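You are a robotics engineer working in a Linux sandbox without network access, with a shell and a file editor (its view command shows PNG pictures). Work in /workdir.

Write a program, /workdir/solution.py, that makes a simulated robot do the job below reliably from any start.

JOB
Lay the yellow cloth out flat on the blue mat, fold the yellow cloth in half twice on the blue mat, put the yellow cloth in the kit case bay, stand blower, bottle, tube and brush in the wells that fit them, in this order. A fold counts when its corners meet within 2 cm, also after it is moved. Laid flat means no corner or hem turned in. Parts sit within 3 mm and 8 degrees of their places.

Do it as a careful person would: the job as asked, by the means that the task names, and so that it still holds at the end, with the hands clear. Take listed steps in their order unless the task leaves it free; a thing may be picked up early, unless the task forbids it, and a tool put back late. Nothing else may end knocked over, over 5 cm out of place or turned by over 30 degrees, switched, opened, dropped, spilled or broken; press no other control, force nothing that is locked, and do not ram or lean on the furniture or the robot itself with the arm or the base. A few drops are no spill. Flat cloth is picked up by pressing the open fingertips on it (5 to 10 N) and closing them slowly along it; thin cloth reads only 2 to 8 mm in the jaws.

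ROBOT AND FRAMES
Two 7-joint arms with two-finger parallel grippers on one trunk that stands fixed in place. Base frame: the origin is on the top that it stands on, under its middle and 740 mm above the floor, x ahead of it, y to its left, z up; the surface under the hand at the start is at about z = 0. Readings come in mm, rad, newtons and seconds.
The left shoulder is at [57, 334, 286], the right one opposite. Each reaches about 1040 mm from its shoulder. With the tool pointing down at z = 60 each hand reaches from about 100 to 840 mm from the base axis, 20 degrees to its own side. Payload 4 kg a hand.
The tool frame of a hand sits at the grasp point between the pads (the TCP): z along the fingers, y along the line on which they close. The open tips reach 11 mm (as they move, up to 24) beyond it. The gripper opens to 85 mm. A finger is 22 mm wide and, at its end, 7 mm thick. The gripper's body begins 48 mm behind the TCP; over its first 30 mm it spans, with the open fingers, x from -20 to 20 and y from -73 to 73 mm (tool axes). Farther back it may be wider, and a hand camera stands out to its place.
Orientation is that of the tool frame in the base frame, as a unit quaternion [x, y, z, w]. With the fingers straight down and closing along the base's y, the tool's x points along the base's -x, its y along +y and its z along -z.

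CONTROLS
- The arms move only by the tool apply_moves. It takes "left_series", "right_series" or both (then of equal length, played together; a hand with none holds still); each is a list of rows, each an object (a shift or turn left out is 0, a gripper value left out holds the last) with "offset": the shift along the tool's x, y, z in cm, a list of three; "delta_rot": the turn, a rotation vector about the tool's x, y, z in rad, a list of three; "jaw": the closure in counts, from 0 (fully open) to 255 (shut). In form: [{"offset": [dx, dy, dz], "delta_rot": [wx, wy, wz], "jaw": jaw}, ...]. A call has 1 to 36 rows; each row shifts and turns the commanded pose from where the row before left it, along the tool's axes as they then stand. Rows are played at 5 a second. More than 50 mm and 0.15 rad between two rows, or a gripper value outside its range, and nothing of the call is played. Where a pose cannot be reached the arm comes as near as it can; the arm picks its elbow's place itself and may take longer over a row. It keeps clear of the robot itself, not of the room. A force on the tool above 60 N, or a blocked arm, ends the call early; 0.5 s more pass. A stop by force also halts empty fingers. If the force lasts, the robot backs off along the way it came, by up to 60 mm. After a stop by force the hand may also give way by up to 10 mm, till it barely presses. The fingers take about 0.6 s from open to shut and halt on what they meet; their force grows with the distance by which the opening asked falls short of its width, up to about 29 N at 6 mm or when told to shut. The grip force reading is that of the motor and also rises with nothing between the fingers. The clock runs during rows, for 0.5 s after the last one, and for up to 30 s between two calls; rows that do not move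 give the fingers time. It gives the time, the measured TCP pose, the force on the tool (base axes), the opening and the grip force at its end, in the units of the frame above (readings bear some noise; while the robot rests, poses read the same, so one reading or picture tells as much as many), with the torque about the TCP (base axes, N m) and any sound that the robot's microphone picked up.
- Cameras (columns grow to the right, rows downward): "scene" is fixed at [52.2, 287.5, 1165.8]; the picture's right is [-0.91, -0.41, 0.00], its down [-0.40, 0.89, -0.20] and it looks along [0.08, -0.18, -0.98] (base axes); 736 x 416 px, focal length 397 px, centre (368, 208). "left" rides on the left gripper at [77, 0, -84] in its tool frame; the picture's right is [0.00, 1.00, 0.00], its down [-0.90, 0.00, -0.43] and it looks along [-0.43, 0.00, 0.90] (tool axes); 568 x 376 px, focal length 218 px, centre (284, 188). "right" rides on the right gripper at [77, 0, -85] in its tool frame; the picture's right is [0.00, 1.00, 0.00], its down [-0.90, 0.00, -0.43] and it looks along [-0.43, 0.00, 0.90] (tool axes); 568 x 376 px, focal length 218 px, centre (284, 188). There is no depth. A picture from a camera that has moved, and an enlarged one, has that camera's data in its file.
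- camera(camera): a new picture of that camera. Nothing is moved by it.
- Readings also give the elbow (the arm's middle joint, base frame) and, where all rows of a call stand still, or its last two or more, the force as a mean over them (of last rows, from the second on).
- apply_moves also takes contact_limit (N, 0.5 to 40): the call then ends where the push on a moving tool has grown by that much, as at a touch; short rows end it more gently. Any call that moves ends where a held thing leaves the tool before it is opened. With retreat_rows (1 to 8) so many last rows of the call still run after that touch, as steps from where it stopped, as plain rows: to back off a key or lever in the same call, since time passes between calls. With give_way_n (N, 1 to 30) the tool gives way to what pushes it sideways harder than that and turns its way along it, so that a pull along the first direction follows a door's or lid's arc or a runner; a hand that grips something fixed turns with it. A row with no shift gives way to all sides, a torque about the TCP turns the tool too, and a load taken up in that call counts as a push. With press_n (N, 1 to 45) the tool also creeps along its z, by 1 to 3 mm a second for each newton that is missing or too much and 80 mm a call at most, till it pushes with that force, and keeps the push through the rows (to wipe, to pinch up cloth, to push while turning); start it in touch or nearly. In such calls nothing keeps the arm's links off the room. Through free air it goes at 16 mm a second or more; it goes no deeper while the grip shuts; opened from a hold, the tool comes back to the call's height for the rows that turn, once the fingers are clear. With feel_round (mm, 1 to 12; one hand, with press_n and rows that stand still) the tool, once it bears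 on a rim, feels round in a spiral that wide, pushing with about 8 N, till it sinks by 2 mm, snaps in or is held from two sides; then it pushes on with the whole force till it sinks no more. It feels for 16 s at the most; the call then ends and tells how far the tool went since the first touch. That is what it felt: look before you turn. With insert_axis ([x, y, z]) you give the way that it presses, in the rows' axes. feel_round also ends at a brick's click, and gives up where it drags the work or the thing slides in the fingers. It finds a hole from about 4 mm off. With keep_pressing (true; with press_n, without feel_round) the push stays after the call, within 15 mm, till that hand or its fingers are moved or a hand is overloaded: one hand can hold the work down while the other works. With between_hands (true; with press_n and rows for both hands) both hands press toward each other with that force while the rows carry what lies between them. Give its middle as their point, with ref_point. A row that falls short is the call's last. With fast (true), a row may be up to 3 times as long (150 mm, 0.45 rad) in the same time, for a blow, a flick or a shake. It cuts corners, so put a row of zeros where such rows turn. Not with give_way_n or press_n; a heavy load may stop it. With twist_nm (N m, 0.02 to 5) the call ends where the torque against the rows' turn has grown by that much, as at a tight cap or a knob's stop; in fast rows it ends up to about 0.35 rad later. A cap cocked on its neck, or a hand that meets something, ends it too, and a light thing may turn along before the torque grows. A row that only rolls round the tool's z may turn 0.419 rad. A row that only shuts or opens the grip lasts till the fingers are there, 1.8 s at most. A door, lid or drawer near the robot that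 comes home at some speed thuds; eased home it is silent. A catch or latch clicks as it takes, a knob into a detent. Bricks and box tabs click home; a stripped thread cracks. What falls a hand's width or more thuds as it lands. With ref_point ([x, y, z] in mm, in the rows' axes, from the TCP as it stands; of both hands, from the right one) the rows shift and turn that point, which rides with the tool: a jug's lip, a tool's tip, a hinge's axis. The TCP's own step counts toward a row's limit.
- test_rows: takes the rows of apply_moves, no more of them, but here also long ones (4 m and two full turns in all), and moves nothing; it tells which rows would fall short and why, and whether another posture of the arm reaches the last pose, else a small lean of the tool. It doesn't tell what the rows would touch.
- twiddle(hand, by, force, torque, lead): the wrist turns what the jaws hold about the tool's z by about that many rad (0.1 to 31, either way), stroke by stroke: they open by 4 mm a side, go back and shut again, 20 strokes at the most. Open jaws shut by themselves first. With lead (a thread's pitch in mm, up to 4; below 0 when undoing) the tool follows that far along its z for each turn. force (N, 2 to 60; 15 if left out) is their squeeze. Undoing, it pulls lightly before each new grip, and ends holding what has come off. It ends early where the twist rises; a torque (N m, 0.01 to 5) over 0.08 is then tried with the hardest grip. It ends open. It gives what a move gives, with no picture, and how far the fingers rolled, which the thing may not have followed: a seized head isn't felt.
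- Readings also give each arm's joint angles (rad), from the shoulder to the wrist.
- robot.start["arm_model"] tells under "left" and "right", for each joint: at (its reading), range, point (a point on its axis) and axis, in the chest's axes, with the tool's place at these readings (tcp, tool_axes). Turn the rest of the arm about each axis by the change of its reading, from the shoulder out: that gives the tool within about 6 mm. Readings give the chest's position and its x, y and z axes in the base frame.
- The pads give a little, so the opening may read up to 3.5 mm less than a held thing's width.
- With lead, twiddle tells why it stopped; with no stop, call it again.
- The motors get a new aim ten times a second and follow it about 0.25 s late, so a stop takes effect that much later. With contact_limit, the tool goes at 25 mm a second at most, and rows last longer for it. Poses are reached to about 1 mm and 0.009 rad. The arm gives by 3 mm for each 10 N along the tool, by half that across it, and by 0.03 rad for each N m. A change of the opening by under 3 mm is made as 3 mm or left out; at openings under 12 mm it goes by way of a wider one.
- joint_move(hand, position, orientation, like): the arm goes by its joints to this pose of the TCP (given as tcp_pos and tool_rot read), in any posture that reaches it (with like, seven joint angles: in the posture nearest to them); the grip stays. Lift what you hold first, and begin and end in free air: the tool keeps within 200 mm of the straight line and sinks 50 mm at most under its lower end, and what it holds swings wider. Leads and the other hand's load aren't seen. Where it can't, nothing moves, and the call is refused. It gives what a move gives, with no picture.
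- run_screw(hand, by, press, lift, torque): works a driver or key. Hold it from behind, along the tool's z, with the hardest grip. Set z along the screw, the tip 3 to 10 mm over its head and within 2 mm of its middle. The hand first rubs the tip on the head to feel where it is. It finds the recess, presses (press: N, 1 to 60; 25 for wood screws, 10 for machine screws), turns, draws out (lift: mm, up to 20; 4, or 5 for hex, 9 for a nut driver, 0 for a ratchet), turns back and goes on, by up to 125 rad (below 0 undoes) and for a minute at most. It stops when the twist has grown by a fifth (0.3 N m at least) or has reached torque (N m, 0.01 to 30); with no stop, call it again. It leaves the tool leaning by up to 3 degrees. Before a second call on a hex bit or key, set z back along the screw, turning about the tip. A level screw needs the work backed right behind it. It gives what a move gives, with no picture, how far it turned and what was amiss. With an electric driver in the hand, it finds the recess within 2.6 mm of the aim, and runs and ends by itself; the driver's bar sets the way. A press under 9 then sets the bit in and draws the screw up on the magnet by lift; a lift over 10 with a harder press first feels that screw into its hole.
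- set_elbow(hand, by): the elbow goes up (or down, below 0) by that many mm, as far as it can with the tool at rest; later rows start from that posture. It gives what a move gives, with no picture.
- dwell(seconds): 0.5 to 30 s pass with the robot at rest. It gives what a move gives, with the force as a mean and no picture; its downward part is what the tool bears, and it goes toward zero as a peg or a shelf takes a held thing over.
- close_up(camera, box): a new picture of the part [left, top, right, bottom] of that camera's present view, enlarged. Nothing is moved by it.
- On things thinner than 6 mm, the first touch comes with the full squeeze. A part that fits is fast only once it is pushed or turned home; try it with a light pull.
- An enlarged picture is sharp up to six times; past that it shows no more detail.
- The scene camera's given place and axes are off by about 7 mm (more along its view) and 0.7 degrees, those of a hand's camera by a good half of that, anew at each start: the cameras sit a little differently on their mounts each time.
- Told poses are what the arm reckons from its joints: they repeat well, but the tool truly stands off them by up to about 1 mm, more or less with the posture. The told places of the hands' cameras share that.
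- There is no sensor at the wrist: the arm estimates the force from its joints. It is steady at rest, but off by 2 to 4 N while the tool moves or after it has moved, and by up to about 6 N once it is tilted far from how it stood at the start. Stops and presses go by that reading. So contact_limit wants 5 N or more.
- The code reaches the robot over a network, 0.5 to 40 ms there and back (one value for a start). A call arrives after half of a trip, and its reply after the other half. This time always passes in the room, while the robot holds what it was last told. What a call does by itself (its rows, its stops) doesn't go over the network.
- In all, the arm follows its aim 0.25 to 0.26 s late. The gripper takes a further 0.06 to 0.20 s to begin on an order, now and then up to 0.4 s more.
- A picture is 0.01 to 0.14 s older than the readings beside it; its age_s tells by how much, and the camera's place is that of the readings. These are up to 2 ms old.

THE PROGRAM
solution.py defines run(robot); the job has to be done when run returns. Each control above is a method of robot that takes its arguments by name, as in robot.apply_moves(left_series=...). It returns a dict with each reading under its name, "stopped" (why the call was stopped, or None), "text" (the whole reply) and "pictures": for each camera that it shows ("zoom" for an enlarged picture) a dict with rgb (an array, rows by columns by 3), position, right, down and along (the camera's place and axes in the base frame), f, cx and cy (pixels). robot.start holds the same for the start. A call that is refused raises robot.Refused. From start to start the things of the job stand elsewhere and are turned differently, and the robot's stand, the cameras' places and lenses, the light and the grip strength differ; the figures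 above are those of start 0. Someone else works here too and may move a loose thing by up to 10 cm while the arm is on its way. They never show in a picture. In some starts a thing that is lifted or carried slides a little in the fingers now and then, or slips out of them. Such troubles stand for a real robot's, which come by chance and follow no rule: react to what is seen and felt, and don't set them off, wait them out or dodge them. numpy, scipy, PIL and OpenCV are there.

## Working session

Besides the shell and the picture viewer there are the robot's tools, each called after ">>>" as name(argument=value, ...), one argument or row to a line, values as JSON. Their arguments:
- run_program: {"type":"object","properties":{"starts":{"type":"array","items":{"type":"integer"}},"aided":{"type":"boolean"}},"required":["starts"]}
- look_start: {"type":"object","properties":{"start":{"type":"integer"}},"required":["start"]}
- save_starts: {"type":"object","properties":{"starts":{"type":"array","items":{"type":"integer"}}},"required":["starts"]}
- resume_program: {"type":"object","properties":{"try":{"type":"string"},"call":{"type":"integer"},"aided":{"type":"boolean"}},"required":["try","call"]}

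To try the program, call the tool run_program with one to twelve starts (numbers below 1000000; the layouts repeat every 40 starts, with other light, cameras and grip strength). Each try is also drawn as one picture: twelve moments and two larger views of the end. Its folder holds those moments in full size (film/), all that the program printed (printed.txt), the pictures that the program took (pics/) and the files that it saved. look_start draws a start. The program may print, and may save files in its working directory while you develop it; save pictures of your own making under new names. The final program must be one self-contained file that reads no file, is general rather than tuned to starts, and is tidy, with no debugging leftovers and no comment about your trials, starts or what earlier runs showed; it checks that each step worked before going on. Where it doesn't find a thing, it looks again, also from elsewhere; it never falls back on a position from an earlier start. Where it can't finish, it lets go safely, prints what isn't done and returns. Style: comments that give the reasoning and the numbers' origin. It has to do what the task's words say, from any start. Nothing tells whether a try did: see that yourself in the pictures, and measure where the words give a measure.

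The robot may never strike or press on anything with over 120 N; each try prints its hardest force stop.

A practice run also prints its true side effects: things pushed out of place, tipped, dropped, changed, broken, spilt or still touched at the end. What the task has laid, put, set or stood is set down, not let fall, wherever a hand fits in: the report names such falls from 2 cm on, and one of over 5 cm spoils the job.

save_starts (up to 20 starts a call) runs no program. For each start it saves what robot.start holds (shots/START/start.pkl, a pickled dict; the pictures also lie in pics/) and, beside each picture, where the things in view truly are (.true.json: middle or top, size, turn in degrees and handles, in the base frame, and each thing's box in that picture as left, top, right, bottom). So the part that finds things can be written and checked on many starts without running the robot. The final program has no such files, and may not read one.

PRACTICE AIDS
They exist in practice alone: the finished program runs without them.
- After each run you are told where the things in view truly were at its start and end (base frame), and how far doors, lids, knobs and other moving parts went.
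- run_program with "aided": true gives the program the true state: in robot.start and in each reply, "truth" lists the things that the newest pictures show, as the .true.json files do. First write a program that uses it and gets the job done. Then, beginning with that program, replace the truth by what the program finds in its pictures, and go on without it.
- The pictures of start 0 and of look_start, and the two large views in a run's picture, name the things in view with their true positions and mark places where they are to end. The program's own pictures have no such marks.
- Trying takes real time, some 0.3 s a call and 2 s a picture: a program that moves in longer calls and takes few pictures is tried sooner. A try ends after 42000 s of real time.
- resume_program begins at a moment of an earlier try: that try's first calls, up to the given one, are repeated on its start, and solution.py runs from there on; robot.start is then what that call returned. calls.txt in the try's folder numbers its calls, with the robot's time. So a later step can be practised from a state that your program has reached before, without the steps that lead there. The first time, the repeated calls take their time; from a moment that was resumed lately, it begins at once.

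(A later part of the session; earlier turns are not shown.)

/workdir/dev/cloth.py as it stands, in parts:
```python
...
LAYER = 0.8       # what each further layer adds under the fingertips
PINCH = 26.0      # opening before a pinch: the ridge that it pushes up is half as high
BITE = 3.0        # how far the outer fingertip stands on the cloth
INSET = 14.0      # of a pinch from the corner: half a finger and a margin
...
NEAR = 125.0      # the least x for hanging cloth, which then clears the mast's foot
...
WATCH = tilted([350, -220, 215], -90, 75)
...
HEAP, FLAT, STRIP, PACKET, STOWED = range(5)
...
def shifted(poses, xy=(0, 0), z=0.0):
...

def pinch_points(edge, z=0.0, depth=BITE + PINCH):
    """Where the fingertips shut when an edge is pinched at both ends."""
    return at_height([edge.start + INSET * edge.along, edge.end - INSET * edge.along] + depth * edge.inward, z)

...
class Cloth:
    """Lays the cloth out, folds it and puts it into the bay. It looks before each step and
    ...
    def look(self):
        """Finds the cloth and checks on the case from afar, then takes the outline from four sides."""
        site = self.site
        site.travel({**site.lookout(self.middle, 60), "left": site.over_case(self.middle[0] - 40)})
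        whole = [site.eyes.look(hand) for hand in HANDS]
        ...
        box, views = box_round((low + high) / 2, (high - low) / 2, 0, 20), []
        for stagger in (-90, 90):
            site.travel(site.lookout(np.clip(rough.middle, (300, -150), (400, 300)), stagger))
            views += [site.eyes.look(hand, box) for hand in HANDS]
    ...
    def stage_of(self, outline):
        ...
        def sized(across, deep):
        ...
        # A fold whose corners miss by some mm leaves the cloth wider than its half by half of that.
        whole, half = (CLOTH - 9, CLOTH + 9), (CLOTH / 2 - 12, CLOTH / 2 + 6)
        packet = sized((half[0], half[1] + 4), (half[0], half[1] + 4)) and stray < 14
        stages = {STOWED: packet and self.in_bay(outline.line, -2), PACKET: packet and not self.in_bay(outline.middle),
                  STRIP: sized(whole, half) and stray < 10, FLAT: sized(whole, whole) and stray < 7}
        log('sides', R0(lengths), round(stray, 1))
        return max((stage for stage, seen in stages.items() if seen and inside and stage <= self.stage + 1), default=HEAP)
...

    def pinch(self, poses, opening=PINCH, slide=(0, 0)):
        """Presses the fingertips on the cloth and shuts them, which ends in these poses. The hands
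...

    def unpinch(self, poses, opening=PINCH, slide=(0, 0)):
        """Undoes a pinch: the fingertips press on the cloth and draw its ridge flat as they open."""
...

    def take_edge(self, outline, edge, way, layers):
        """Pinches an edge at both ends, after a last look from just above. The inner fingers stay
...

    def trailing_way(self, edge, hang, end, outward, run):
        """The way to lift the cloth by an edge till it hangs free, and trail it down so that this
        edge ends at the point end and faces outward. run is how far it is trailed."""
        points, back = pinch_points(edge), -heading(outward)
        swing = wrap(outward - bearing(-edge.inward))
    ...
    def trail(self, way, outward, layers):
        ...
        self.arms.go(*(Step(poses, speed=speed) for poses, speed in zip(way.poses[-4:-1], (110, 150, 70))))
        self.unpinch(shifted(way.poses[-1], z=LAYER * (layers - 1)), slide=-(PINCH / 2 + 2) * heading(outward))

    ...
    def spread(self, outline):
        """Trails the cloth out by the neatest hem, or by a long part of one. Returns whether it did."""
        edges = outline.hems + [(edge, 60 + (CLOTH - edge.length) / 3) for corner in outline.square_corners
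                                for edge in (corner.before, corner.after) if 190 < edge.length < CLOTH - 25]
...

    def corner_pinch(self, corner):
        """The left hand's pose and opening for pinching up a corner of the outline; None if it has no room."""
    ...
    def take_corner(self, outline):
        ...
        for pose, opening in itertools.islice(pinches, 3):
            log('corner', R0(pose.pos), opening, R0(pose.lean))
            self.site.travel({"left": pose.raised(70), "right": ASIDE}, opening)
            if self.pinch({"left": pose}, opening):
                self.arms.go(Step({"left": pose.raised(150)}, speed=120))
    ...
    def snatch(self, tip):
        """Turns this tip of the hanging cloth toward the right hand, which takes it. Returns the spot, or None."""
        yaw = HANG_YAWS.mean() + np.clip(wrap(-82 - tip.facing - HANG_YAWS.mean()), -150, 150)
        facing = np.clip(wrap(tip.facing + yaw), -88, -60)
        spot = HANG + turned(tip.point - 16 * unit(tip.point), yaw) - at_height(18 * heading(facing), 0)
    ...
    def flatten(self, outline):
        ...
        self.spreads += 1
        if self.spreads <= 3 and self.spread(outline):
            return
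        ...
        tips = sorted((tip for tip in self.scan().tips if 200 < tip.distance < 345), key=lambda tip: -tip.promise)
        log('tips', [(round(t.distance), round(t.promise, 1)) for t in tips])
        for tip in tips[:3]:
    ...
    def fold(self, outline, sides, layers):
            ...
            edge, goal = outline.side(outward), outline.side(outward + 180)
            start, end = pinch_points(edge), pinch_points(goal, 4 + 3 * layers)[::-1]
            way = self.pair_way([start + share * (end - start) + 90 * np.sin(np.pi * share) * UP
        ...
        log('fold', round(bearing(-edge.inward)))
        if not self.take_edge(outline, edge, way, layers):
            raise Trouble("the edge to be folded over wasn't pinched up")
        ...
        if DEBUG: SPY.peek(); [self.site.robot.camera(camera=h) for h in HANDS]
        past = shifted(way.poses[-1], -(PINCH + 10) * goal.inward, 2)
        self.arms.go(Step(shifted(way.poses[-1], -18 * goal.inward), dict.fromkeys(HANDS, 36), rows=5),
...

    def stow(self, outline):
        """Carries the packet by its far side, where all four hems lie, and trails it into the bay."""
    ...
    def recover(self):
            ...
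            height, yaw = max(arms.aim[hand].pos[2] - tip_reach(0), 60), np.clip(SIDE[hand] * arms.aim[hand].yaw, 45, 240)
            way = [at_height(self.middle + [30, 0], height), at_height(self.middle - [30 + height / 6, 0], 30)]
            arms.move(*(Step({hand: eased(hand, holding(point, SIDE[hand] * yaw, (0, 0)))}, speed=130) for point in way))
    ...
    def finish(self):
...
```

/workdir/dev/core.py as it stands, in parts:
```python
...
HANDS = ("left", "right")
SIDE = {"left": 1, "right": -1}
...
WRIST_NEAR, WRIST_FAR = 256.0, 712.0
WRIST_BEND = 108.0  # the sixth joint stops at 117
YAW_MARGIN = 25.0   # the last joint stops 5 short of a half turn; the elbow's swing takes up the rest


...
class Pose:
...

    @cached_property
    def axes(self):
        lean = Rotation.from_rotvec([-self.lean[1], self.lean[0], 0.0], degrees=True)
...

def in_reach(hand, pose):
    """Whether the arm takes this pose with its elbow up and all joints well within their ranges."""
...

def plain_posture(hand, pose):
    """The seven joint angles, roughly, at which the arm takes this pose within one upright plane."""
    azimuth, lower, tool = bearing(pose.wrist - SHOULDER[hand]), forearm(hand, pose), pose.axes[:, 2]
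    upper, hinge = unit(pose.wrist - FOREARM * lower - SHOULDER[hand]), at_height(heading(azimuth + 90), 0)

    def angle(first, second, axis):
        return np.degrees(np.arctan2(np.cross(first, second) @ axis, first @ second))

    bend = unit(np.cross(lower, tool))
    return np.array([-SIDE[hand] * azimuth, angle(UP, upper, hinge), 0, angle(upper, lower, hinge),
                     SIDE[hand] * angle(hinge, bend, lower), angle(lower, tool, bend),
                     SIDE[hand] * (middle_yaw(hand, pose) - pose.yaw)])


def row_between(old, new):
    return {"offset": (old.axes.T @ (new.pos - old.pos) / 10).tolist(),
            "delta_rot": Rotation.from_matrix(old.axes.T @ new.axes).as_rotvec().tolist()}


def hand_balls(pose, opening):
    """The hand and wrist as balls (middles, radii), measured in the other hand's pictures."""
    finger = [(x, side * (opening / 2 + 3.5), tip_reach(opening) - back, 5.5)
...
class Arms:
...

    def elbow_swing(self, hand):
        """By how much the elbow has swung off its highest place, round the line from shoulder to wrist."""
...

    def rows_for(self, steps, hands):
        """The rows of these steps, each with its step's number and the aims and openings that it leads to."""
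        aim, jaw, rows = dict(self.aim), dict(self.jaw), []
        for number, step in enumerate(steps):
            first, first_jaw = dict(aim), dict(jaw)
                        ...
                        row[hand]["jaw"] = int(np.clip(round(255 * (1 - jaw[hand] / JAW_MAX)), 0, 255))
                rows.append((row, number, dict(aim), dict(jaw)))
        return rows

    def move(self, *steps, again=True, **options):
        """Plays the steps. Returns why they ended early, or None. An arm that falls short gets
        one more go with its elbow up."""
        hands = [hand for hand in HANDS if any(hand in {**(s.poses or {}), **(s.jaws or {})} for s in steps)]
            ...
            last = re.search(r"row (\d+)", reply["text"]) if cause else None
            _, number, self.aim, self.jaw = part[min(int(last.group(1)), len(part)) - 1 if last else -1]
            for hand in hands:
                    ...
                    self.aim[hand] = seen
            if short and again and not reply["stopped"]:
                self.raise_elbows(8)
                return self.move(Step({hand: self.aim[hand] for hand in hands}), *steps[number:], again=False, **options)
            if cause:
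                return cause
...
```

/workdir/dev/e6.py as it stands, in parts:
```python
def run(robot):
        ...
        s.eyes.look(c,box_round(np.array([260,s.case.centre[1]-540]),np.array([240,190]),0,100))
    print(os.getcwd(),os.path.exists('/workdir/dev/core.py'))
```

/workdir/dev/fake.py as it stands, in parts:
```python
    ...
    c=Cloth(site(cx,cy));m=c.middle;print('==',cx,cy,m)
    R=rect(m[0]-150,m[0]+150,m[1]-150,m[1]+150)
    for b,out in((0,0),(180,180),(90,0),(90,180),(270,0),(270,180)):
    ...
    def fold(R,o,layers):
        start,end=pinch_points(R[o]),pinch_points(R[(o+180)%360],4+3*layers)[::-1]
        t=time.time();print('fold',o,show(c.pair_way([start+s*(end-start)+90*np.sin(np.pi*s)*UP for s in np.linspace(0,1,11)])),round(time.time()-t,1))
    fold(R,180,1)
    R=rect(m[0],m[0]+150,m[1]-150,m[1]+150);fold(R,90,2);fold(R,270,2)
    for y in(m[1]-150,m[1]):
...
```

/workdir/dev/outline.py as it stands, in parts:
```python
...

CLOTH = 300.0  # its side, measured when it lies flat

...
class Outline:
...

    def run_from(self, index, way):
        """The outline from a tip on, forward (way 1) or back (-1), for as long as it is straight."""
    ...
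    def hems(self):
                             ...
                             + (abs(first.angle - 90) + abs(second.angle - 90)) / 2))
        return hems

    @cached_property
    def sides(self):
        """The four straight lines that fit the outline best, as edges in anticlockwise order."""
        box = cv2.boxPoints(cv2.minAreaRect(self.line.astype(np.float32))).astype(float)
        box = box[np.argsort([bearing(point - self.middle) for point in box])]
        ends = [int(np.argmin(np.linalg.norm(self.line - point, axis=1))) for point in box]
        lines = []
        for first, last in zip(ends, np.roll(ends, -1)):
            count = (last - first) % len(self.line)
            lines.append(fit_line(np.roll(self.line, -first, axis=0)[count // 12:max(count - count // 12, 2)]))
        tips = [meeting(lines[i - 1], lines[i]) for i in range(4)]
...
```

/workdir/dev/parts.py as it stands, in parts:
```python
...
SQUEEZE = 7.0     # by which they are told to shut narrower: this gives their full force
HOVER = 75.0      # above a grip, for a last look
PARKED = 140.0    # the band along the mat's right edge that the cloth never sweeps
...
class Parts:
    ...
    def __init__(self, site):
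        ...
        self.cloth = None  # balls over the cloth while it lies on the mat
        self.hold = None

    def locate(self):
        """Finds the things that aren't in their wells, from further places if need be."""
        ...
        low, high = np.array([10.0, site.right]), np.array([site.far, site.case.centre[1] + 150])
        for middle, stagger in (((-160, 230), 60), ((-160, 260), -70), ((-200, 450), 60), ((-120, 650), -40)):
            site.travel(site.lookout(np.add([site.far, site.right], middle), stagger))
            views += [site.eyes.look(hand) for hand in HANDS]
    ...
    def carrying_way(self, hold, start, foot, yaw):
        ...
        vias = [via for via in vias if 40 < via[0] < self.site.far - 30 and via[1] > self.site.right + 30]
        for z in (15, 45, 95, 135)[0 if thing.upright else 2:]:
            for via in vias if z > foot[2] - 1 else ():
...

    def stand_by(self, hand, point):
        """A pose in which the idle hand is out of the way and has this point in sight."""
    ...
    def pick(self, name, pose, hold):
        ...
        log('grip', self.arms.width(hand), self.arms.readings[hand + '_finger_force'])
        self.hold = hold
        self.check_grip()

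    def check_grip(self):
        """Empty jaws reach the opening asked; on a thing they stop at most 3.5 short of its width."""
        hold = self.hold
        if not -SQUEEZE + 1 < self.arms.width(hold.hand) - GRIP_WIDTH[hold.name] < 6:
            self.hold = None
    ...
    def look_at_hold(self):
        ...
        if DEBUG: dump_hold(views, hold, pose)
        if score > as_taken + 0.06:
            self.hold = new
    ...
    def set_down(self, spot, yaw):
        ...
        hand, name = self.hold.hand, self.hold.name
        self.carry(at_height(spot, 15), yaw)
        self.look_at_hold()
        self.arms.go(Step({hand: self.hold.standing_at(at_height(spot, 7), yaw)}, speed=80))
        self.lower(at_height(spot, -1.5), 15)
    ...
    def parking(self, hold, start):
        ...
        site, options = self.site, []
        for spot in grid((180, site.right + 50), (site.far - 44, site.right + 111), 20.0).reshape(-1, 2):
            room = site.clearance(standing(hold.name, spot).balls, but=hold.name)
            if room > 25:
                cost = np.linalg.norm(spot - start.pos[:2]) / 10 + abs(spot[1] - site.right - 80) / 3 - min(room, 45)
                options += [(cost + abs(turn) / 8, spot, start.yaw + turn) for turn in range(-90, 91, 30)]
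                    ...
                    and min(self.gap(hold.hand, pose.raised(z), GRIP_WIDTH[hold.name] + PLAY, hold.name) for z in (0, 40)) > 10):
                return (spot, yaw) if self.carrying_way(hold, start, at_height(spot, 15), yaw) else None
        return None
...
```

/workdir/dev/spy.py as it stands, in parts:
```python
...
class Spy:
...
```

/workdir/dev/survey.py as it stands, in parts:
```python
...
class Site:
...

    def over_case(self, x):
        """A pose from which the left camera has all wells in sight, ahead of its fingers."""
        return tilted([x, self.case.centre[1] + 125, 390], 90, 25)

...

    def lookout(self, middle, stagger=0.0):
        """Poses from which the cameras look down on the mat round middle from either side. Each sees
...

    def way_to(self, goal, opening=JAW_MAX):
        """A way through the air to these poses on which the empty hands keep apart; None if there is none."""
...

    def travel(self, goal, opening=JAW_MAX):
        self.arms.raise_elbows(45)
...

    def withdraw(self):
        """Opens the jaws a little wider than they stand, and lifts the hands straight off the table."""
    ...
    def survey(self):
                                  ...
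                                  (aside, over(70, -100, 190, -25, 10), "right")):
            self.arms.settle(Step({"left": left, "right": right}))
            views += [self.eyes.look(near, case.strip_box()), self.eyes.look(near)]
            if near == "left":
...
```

```bash
cd /workdir; python3 - <<'EOF'
p='/workdir/dev/core.py';s=open(p).read()
a=s.index('def in_reach(');b=s.index('def row_between(')
s=s[:a]+'''def plain_posture(hand, pose):
    """The seven joint angles at which the arm takes this pose within one upright plane."""
    azimuth, lower, tool = bearing(pose.wrist - SHOULDER[hand]), forearm(hand, pose), pose.axes[:, 2]
    upper, hinge = unit(pose.wrist - FOREARM * lower - SHOULDER[hand]), at_height(heading(azimuth + 90), 0)

    def angle(first, second, axis):
        return np.degrees(np.arctan2(np.linalg.det([first, second, axis]), first @ second))

    bend, roll = unit(np.cross(lower, tool)), middle_yaw(hand, pose) - pose.yaw
    roll += wrap(angle(bend, -pose.axes[:, 1], tool) - roll)
    return np.array([-SIDE[hand] * azimuth, angle(UP, upper, hinge), 0, angle(upper, lower, hinge),
                     SIDE[hand] * angle(hinge, bend, lower), angle(lower, tool, bend), SIDE[hand] * roll])


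def in_reach(hand, pose):
    """Whether the arm takes this pose in its plain posture, with all joints well within their ranges."""
    return (WRIST_NEAR < np.linalg.norm(pose.wrist - SHOULDER[hand]) < WRIST_FAR
            and bool(np.all(np.abs(plain_posture(hand, pose)[5:]) < (WRIST_BEND, WRIST_ROLL))))


'''+s[b:]
s=s.replace('''WRIST_BEND = 108.0  # the sixth joint stops at 117
YAW_MARGIN = 25.0   # the last joint stops 5 short of a half turn; the elbow's swing takes up the rest
''','''WRIST_BEND, WRIST_ROLL = 110.0, 165.0  # the last two joints stop at 117 and 175
''')
a=s.index('    def elbow_swing(');b=s.index('    def rows_for(')
s=s[:a]+'''    def winding(self, hand):
        """How far the first and third joints have wound away from the plain posture."""
        off = np.degrees(self.readings[hand + "_joint angles"]) - plain_posture(hand, self.pose(hand))
        return np.abs(off[[0, 2]]).max()

    def unwind(self, hand):
        """Brings the arm back to its plain posture, if it can. The hand ends where it began."""
        pose = self.pose(hand)
        log('unwind', hand, round(self.winding(hand)))
        try:
            self.readings.update(self.robot.joint_move(
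                hand=hand, position=pose.pos.tolist(), orientation=Rotation.from_matrix(pose.axes).as_quat().tolist(),
                like=np.radians(plain_posture(hand, pose)).tolist()))
        except self.robot.Refused as refusal:
            print("The arm keeps its posture:", refusal)
        self.aim[hand] = self.pose(hand)

'''+s[b:]
s=s.replace('''    def move(self, *steps, again=True, **options):
        """Plays the steps. Returns why they ended early, or None. An arm that falls short gets
        one more go with its elbow up."""''','''    def move(self, *steps, **options):
        """Plays the steps. Returns why they ended early, or None."""''')
s=s.replace('''            if short and again and not reply["stopped"]:
                self.raise_elbows(8)
                return self.move(Step({hand: self.aim[hand] for hand in hands}), *steps[number:], again=False, **options)
''','')
s=s.replace("            _, number, self.aim, self.jaw = part","            _, self.aim, self.jaw = part")
s=s.replace("each with its step's number and the aims","each with the aims").replace("for number, step in enumerate(steps):","for step in steps:").replace("rows.append((row, number, dict(aim), dict(jaw)))","rows.append((row, dict(aim), dict(jaw)))")
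open(p,'w').write(s)

p='/workdir/dev/survey.py';s=open(p).read()
a=s.index('    def travel(');b=s.index('    def withdraw(')
s=s[:a]+'''    def unwind(self, limit):
        """Moves close by a shoulder wind that arm's first joint toward its stop. While it is unwound
        the hand may sink by 50 mm, so it is first lifted."""
        wound = [hand for hand in HANDS if self.arms.winding(hand) > limit]
        low = {hand: pose.raised(CRUISE + 50 - pose.pos[2]) for hand, pose in self.arms.aim.items() if pose.pos[2] < CRUISE + 45}
        if wound and low:
            self.arms.move(Step(low), Step(rows=1))
        for hand in wound:
            self.arms.unwind(hand)

    def travel(self, goal, opening=JAW_MAX):
        for limit in (50, 12):
            self.unwind(limit)
            way = self.way_to(goal, opening)
            if way:
                self.arms.settle(Step(way[0]), *(Step(poses, dict.fromkeys(HANDS, opening)) for poses in way[1:]))
                return
        raise Trouble("no clear way was found for the hands")

'''+s[b:]
a=s.index('    def lookout(');b=s.index('    def way_to(')
s=s[:a]+'''    def lookout(self, y, reaches):
        """Poses from which the cameras look down on the mat from either side of y. Each sees 420 mm
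        toward the other and 60 the other way, where its fingers begin. From x = 380 on, the
        upper arms lean forward, away from where the first joint winds."""
        return {hand: tilted([x, y + 195 * SIDE[hand], 380], 70 * SIDE[hand], 25) for hand, x in zip(HANDS, reaches)}

'''+s[b:]
s=s.replace('''    def over_case(self, x):
        """A pose from which the left camera has all wells in sight, ahead of its fingers."""
        return tilted([x, self.case.centre[1] + 125, 390], 90, 25)''','''    def over_case(self):
        """A pose from which the left camera has all wells in sight, ahead of its fingers."""
        return tilted([370, self.case.centre[1] + 125, 390], 90, 25)''')
s=s.replace('''            self.arms.settle(Step({"left": left, "right": right}))
''','''            self.unwind(50)
            self.arms.settle(Step({"left": left, "right": right}))
''')
open(p,'w').write(s)
EOF
cd dev; python3 - <<'EOF'
from fake import *
np.set_printoptions(precision=0,suppress=True)
for f in(-110,-100,-90,-82,-70,-60,-45):
    for z in (180,260):
        p=tilted([350,-20,z],f,70);r=p.moved(-100*p.axes[:,2]);print(f,z,plain_posture('right',r),plain_posture('right',p),round(np.linalg.norm(r.wrist-SHOULDER['right'])))
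print(plain_posture('right',WATCH))
s=site(345,360)
for y in(-150,0,150,300):
  for x in(380,500): print(y,x,[(plain_posture(h,p)[[0,1,5,6]],in_reach(h,p)) for h,p in s.lookout(y,(x,x)).items()])
EOF
```

```text
-110 180 [-18.  37.   0. 159. -97.  71. 197.] [  11.   45.    0.  154. -125.   81.  197.] 170
-110 260 [-18.  10.   0. 153. -86.  70. 162.] [  11.   22.    0.  151. -118.   66.  173.] 202
-100 180 [-17.  34.   0. 146. -83.  70. 181.] [   6.   42.    0.  146. -108.   72.  188.] 236
-100 260 [-17.  16.   0. 142. -76.  74. 157.] [   6.   24.    0.  143. -100.   67.  166.] 260
-90 180 [-15.  35.   0. 134. -72.  73. 170.] [  4.  42.   0. 136. -93.  70. 178.] 302
-90 260 [-15.  21.   0. 131. -68.  79. 153.] [  4.  27.   0. 134. -87.  70. 160.] 321
-82 180 [-12.  38.   0. 125. -65.  77. 163.] [  4.  42.   0. 129. -83.  71. 171.] 353
-82 260 [-12.  26.   0. 122. -63.  83. 149.] [  4.  29.   0. 127. -78.  73. 155.] 369
-70 180 [ -7.  42.   0. 111. -57.  84. 156.] [  5.  45.   0. 118. -70.  75. 162.] 426
-70 260 [ -7.  32.   0. 108. -57.  91. 145.] [  5.  34.   0. 116. -67.  80. 150.] 440
-60 180 [ -3.  46.   0.  99. -52.  91. 151.] [  8.  47.   0. 108. -62.  81. 157.] 484
-60 260 [ -3.  38.   0.  96. -53.  97. 143.] [  8.  37.   0. 107. -61.  86. 147.] 497
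-45 180 [  4.  53.   0.  81. -46. 102. 146.] [ 12.  52.   0.  94. -52.  90. 152.] 565
-45 260 [  4.  46.   0.  78. -48. 109. 139.] [ 12.  43.   0.  93. -52.  96. 144.] 575
[-33.  41.   0. 126. -55.  82. 169.]
-150 380 [(array([24., 12., 82., 89.]), True), (array([-21.,  11.,  99., 130.]), True)]
-150 500 [(array([18., 28., 91., 91.]), True), (array([-16.,  27., 104., 123.]), True)]
0 380 [(array([  2.,   7.,  90., 110.]), True), (array([  2.,   7.,  90., 110.]), True)]
0 500 [(array([  1.,  24.,  96., 108.]), True), (array([  1.,  24.,  96., 108.]), True)]
150 380 [(array([-21.,  11.,  99., 130.]), True), (array([24., 12., 82., 89.]), True)]
150 500 [(array([-16.,  27., 104., 123.]), True), (array([18., 28., 91., 91.]), True)]
300 380 [(array([-38.,  21., 108., 147.]), True), (array([41., 23., 79., 72.]), True)]
300 500 [(array([-31.,  37., 116., 136.]), False), (array([33., 39., 93., 75.]), True)]
```

```bash
cd /workdir; python3 - <<'EOF'
def edit(p,*pairs):
    s=open(p).read()
    for a,b in pairs:
        if isinstance(a,tuple):
            i=s.index(a[0]);j=s.index(a[1],i);s=s[:i]+b+s[j:]
        else:
            assert a in s,(p,a);s=s.replace(a,b)
    open(p,'w').write(s)
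import inspect;open('/workdir/dev/ed.py','w').write('''def edit(p,*pairs):
    p='/workdir/dev/'+p+'.py';s=open(p).read()
    for a,b in pairs:
        if isinstance(a,tuple):
            i=s.index(a[0]);j=s.index(a[1],i) if a[1] else len(s);s=s[:i]+b+s[j:]
        else:
            assert a in s,(p,a);s=s.replace(a,b)
    open(p,'w').write(s)
''')
EOF
cd dev; python3 - <<'EOF'
from ed import edit
edit('outline',('CLOTH = 300.0','CLOTH = 310.0'),
(('    def run_from(','    @cached_property\n    def corners'),'''    def run_from(self, index, way, play=1.0):
        """The outline from a tip on, forward (way 1) or back (-1), for as long as it is straight."""
        points = self.line[(index + way * np.arange(5, 340)) % len(self.line)]
        for count in range(16, len(points), 4):
            middle, along = fit_line(points[:count])
            if np.abs((points[:count] - middle) @ left_of(along)).max() > play * (1.5 + 0.015 * count):
                return points[:max(count - int(9 * play), 12)]
        return points

    def rim(self, point, inward):
        """How far inward of this point the cloth begins, over the width of a finger."""
        depths = np.arange(-14, 15)
        spots = point + np.arange(-8, 9, 4)[:, None, None] * left_of(inward) + depths[:, None] * inward
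        return float(np.median(depths[0] - 0.5 + np.sum(~self.covers(spots), axis=1)))

'''),
('''        return hems

''','''        return hems

    @cached_property
    def hem_parts(self):
        """The fairly straight stretches that begin at a square corner."""
        parts = []
        for corner in self.square_corners:
            index = np.argmin(np.linalg.norm(self.line - corner.tip, axis=1))
            parts += [Edge(self.run_from(index, -1, 2)[-1], corner.tip), Edge(corner.tip, self.run_from(index, 1, 2)[-1])]
        return parts

'''))
edit('cloth',
('''        site.travel({**site.lookout(self.middle, 60), "left": site.over_case(self.middle[0] - 40)})''',
 '''        site.travel({**site.lookout(self.middle[1], (380, 380)), "left": site.over_case()})'''),
('''        for stagger in (-90, 90):
            site.travel(site.lookout(np.clip(rough.middle, (300, -150), (400, 300)), stagger))''',
'''        for reaches in ((380, 480), (480, 380)):
            site.travel(site.lookout(np.clip(rough.middle[1], -150, 220), reaches))'''),
('''        whole, half = (CLOTH - 9, CLOTH + 9), (CLOTH / 2 - 12, CLOTH / 2 + 6)''','''        whole, half = (CLOTH - 14, CLOTH + 12), (CLOTH / 2 - 14, CLOTH / 2 + 6)'''),
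('''FLAT: sized(whole, whole) and stray < 7}''','''
                  FLAT: sized(whole, whole) and stray < 10 and outline.area > 0.96 * CLOTH ** 2}'''),
("STRIP: sized(whole, half) and stray < 10, \n","STRIP: sized(whole, half) and stray < 10,\n"),
('''def pinch_points(edge, z=0.0, depth=BITE + PINCH):
    """Where the fingertips shut when an edge is pinched at both ends."""
    return at_height([edge.start + INSET * edge.along, edge.end - INSET * edge.along] + depth * edge.inward, z)''',
'''def pinch_points(edge, depth, z=0.0):
    """The points this deep inside an edge at which it is pinched near both ends."""
    return at_height([edge.start + INSET * edge.along, edge.end - INSET * edge.along] + depth * edge.inward, z)'''),
(('    def take_edge(','    def trailing_way('),'''    def take_edge(self, outline, edge, way, layers, opening=PINCH):
        """Pinches an edge at both ends, after a last look from just above. The inner fingers stay
        where they are, so that the cloth isn't dragged. Returns whether both hands hold these layers."""
        slide, poses = opening / 2 * edge.inward, dict(way.poses[0])
        self.site.travel(shifted(poses, -slide, 70), opening)
        log('way', round(way.cost), [(round(p.yaw), round(p.lean @ heading(p.yaw))) for q in (way.poses[0], way.poses[-1]) for p in q.values()])
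        if not self.arms.can_follow(way.poses):
            self.site.unwind(12)
            self.site.travel(shifted(poses, -slide, 70), opening)
            if not self.arms.can_follow(way.poses):
                return False
        for hand, end in way.ends.items():
            point = pinch_points(edge, 0)[end][:2]
            shift = outline.shift_in(self.site.eyes.look(hand, box_round(point, 55, 0, 5)), point + 8 * edge.inward)
            if shift is None:
                raise Trouble("the cloth is no longer where it was")
            shift = shift + outline.rim(point, edge.inward) * edge.inward
            poses[hand] = poses[hand].moved(at_height(shift, LAYER * (layers - 1)))
        # A ridge of one layer reads 1.4 to 2.4.
        if self.pinch(poses, slide) and (layers > 1 or all(self.arms.width(hand) < 2.7 for hand in HANDS)):
            return True
        self.unpinch(poses, opening, slide)
        return False

'''),
("def pinch(self, poses, opening=PINCH, slide=(0, 0)):","def pinch(self, poses, slide=(0, 0)):"),
("def unpinch(self, poses, opening=PINCH, slide=(0, 0)):","def unpinch(self, poses, opening, slide=(0, 0)):"),
('''if self.pinch({"left": pose}, opening):''','''if self.pinch({"left": pose}):'''),
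("points, back = pinch_points(edge), -heading(outward)","points, back = pinch_points(edge, BITE + PINCH), -heading(outward)"),
("z=LAYER * (layers - 1)), slide=-(PINCH / 2 + 2)","z=LAYER * (layers - 1)), PINCH, -(PINCH / 2 + 2)"),
(('        edges = outline.hems + [','    def corner_pinch('),'''        edges = outline.hems + [(edge, 60 + (CLOTH - edge.length) / 3) for edge in outline.hem_parts
                                if 120 < edge.length < CLOTH - 25]
        plans = []
        for number, (edge, flaws) in enumerate(sorted(edges, key=lambda pair: pair[1])[:5]):
            for outward in (0, 180):
                if abs(wrap(outward - bearing(-edge.inward))) < 125 and pinch_points(edge, BITE)[:, 0].max() < self.site.far + 5:
                    end = self.middle + CLOTH / 2 * heading(outward)
                    run = min(end[0] - BITE - PINCH - NEAR, 370) if outward == 0 else 335
                    way = self.trailing_way(edge, np.hypot(CLOTH, CLOTH - edge.length) - BITE - PINCH + 5, end, outward, run)
                    if way:
                        plans.append((flaws + way.cost / 4, number, edge, way, outward))
        tried = []
        for _, number, edge, way, outward in sorted(plans, key=lambda plan: plan[0]):
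            if number not in tried and len(tried) < 3:
                tried.append(number)
                log('spread', round(edge.length), 'faces', round(bearing(-edge.inward)), 'to', outward)
                if self.take_edge(outline, edge, way, 1):
                    self.trail(way, outward, 1)
                    return True
        return False

'''),
("wrap(-82 - tip.facing","wrap(-62 - tip.facing"),("yaw), -88, -60)","yaw), -70, -45)"),
("if self.spreads <= 3 and self.spread(outline):","if (self.spreads <= 3 or outline.area > 0.8 * CLOTH ** 2 and self.spreads <= 7) and self.spread(outline):"),
("log('corner', R0(pose.pos), opening, R0(pose.lean))","log('corner', R0(pose.pos), opening, R0(pose.lean), R0(np.sort(np.linalg.norm(SPY.corners()[:, :2] - pose.pos[:2], axis=1))) if SPY.truth else '')"),
("[(round(t.distance), round(t.promise, 1)) for t in tips])","R0([(t.distance, t.promise) for t in tips[:4]]))"),
('''            start, end = pinch_points(edge), pinch_points(goal, 4 + 3 * layers)[::-1]''',
 '''            start, end = pinch_points(edge, BITE + FOLD_PINCH), pinch_points(goal, BITE + FOLD_PINCH, 3 + 2 * layers)[::-1]'''),
("if not self.take_edge(outline, edge, way, layers):","if not self.take_edge(outline, edge, way, layers, FOLD_PINCH):"),
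(('        past = shifted(way.poses[-1], -(PINCH','    def stow('),'''        past = shifted(way.poses[-1], -SWEEP * goal.inward)
        self.arms.go(Step(shifted(way.poses[-1], -20 * goal.inward), dict.fromkeys(HANDS, 40), rows=5), Step(rows=1),
                     Step(past, speed=40), Step(shifted(past, z=70), speed=120))

'''),
("way = [at_height(self.middle + [30, 0], height), at_height(self.middle - [30 + height / 6, 0], 30)]",
 "way = [(self.site.far - 30, self.middle[1], height), (max(self.site.far - 30 - height, 190), self.middle[1], 30)]"),
)
edit('parts',
('''        for middle, stagger in (((-160, 230), 60), ((-160, 260), -70), ((-200, 450), 60), ((-120, 650), -40)):
            site.travel(site.lookout(np.add([site.far, site.right], middle), stagger))''',
'''        for y, reaches in ((230, (440, 380)), (270, (380, 470)), (450, (380, 380)), (600, (380, 440))):
            site.travel(site.lookout(site.right + y, reaches))'''),
('''        self.hold = hold
        self.check_grip()
''','''        self.hold, self.width = hold, self.arms.width(hand)
        self.check_grip()
'''),
('''        self.hold = None

    def locate''','''        self.hold, self.width = None, None  # and the opening at which it was gripped

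    def locate'''),
('''        """Empty jaws reach the opening asked; on a thing they stop at most 3.5 short of its width."""
        hold = self.hold
        if not -SQUEEZE + 1 < self.arms.width(hold.hand) - GRIP_WIDTH[hold.name] < 6:''',
'''        """Empty jaws reach the opening asked, and they close in on a thing that is slipping out."""
        hold, width = self.hold, self.arms.width(self.hold.hand)
        if not -SQUEEZE + 1 < width - GRIP_WIDTH[hold.name] < 6 or width < self.width - 2.5:'''),
('''        if score > as_taken + 0.06:''','''        if as_taken < 0.15 and score < 0.45:
            self.hold = None
            raise Trouble(f"the {hold.name} has slid out of the grip")
        if score > as_taken + 0.06:'''),
(('        for z in (15, 45, 95, 135)','    def stand_by('),'''        for z in (LOW, 40, 95, 135):
            rise = self.righting(hold, start, hold.standing_at(at_height(first, z), start.yaw))
            for via in vias if z > foot[2] - 1 and (thing.upright or all(map(free, rise[2:]))) else ():
                legs = np.linalg.norm([via - first, last - via], axis=1)
                count = int(max(legs.sum() / 25, abs(yaw - start.yaw) / 8)) + 2
                spots = np.column_stack([np.interp(np.linspace(0, legs.sum(), count), [0, legs[0], legs.sum()], line)
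                                         for line in np.transpose([first, via, last])])
                way = []
                for spot, turn in zip(spots, np.linspace(start.yaw, yaw, count)):
                    way.append(hold.standing_at(at_height(spot, z), turn))
                    if len(way) > 1 and not free(way[-1]):
                        break
                else:
                    return rise + way
        return None

    @staticmethod
    def righting(hold, start, end):
        """Poses that lift the held thing and turn it upright, with its lowest point just off the mat."""
        poses = [start.toward(end, share) for share in np.linspace(0, 1, 2 if hold.thing(start).upright else 10)]
        return [pose.raised(max(LOW - hold.thing(pose).rims[..., 2].min(), 0)) for pose in poses]

'''),
("HOVER = 75.0      #","LOW = 8.0         # a carried thing's foot over the mat\nHOVER = 75.0      #"),
("self.carry(at_height(spot, 15), yaw)","self.carry(at_height(spot, LOW), yaw)"),
("self.hold.standing_at(at_height(spot, 7), yaw)}, speed=80))","self.hold.standing_at(at_height(spot, 6), yaw)}, speed=80))"),
("at_height(spot, 15), yaw) else None","at_height(spot, LOW), yaw) else None"),
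("grid((180, site.right + 50), (site.far - 44, site.right + 111), 20.0)","grid((160, site.right + 60), (site.far - 59, site.right + 111), 16.0)"),
("abs(spot[1] - site.right - 80) / 3 - min(room, 45)","abs(spot[1] - site.right - 95) / 3 - min(room, 45)"),
)
EOF
cat > e13.py <<'EOF'
ROUNDS=9;FOLD_PINCH=26;SWEEP=20
STOP=lambda c:len(SPY.stages)>1 and SPY.stages[-2]>=1 and SPY.stages[-1]==0
_so=Cloth.stage_of
def lenient(c,o):
    st=_so(c,o);a=o.area/CLOTH**2
    if st==HEAP and c.stage==FLAT and .42<a<.6: log('FORCED');return STRIP
    if st==HEAP and c.stage==STRIP and .2<a<.33: log('FORCED');return PACKET
    return st
Cloth.stage_of=lenient
@guarded
def run(r):
    global FOLD_PINCH,SWEEP
    v=int(abs(r.start['pictures']['scene']['position'].sum())*1000)
    FOLD_PINCH=(26,20,15)[v%3];SWEEP=(20,20+FOLD_PINCH+22)[v//3%2];log('VARIANT',FOLD_PINCH,SWEEP)
    s=site_for(r);c=Cloth(s);p=Parts(s)
    p.clear_mat(c.look())
    log('CLEARED')
    try: c.finish()
    except (Done,Trouble): 
        if c.stage==HEAP and max(SPY.stages)<1: raise
    if c.stage!=STOWED: raise Done()
    p.locate()
    for n in WELLS: p.stand(n)
EOF
cd ..; ./mk core vision survey outline hang cloth parts spy e13; cd dev; sed -i 's/pinch_points(R\[o\]),pinch_points(R\[(o+180)%360\],4+3\*layers)/pinch_points(R[o],29),pinch_points(R[(o+180)%360],29,4+3*layers)/; s/m\[0\]-150,m\[0\]+150,m\[1\]-150,m\[1\]+150/m[0]-155,m[0]+155,m[1]-155,m[1]+155/; s/m\[0\],m\[0\]+150,m\[1\]-150,m\[1\]+150/m[0],m[0]+155,m[1]-155,m[1]+155/; s/y,y+150/y,y+155/; s/m+150\*/m+155*/' fake.py; python3 fake.py | grep -v "spread 90\|spread 270" | head -14
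python3 - <<'EOF'
from fake import *
import pickle
for f in ('0/o02','9/o02','9/o03','20/o02','7/o02','7/o06','6/o02'):
    d=pickle.load(open(f'/workdir/runs/016_start{f}.pkl','rb'));o=Outline([View(*v) for v in d[:-1]],(50,-350),(580,300))
    print(f,[round(e.length) for e,_ in o.hems],[(round(e.length),round(bearing(-e.inward)),o.rim(pinch_points(e,0)[0][:2],e.inward),o.rim(pinch_points(e,0)[1][:2],e.inward)) for e in o.hem_parts if e.length>100])
EOF
```

```text
== 345 360 [358.  45.]
spread 0 0 (0, 1, [(90, 0), (-90, 0), (90, 0), (-90, 0)]) 0.0
spread 180 180 (20, 0, [(90, -10), (-90, 0), (90, -10), (-90, 0)]) 0.0
fold 180 (10, 0, [(90, -10), (-90, 0), (90, 0), (-90, 0)]) 0.0
fold 90 (54, 0, [(0, 10), (0, -15), (0, 10), (0, -15)]) 0.5
fold 270 (54, 0, [(180, 10), (-180, -15), (180, 15), (-180, -10)]) 0.4
stow (29, 1, [(270, -5), (-270, -5), (270, -5), (-270, -5)])
stow (29, 1, [(270, -5), (-270, -5), (270, -5), (-270, -5)])
== 295 360 [308.  45.]
spread 0 0 (0, 1, [(90, 0), (-90, 0), (90, 0), (-90, 0)]) 0.0
spread 180 180 (30, 0, [(90, -15), (-90, 0), (90, -15), (-90, 0)]) 0.1
fold 180 (15, 0, [(90, -15), (-90, 0), (90, 0), (-90, 0)]) 0.1
fold 90 (34, 1, [(0, -5), (-180, -10), (0, -5), (-180, -10)]) 0.4
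fold 270 (54, 0, [(180, 10), (-180, -15), (180, 10), (-180, -15)]) 0.4
0/o02 [293] [(240, 175, 0.5, -0.5), (138, -106, -1.5, -0.5), (143, -105, -0.5, -1.5), (287, -14, 2.5, 0.5), (292, -15, -3.5, -0.5), (183, 77, -0.5, -4.5)]
9/o02 [] [(181, -5, -5.5, -2.5)]
9/o03 [] [(241, -177, -2.5, -0.5), (246, -81, -1.5, -2.5), (246, -81, -1.5, -2.5), (158, 11, 0.5, -0.5)]
20/o02 [] [(298, -56, -4.5, 0.5), (151, 41, -0.5, -4.5)]
7/o02 [298] [(293, -35, -0.5, -1.5), (293, -35, 0.5, -0.5), (207, 51, -1.5, 0.5)]
7/o06 [] [(126, -122, -0.5, -0.5)]
6/o02 [] []
```

```bash
cd /workdir && ls && wc -l dev/*.py solution.py
```

```text
__pycache__
dev
lg
mk
mont.py
pics
runs
shots
solution.py
start0
summ.py
   406 dev/cloth.py
   224 dev/cloth_old.py
   319 dev/core.py
    20 dev/e1.py
    12 dev/e10.py
     8 dev/e11.py
    29 dev/e12.py
    23 dev/e13.py
    27 dev/e2.py
    29 dev/e3.py
    40 dev/e4.py
    38 dev/e5.py
    11 dev/e6.py
    20 dev/e7.py
    25 dev/e8.py
    12 dev/e9.py
     8 dev/ed.py
    25 dev/fake.py
    80 dev/hang.py
    87 dev/lib0.py
    32 dev/off.py
   188 dev/outline.py
   365 dev/parts.py
    17 dev/probe.py
    86 dev/spy.py
   133 dev/survey.py
    13 dev/t1.py
    19 dev/t2.py
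     9 dev/t3.py
    22 dev/t4.py
    27 dev/t5.py
    17 dev/t6.py
     8 dev/t7.py
    15 dev/t8.py
    14 dev/t9.py
   430 dev/vision.py
  2048 solution.py
  4886 total
```

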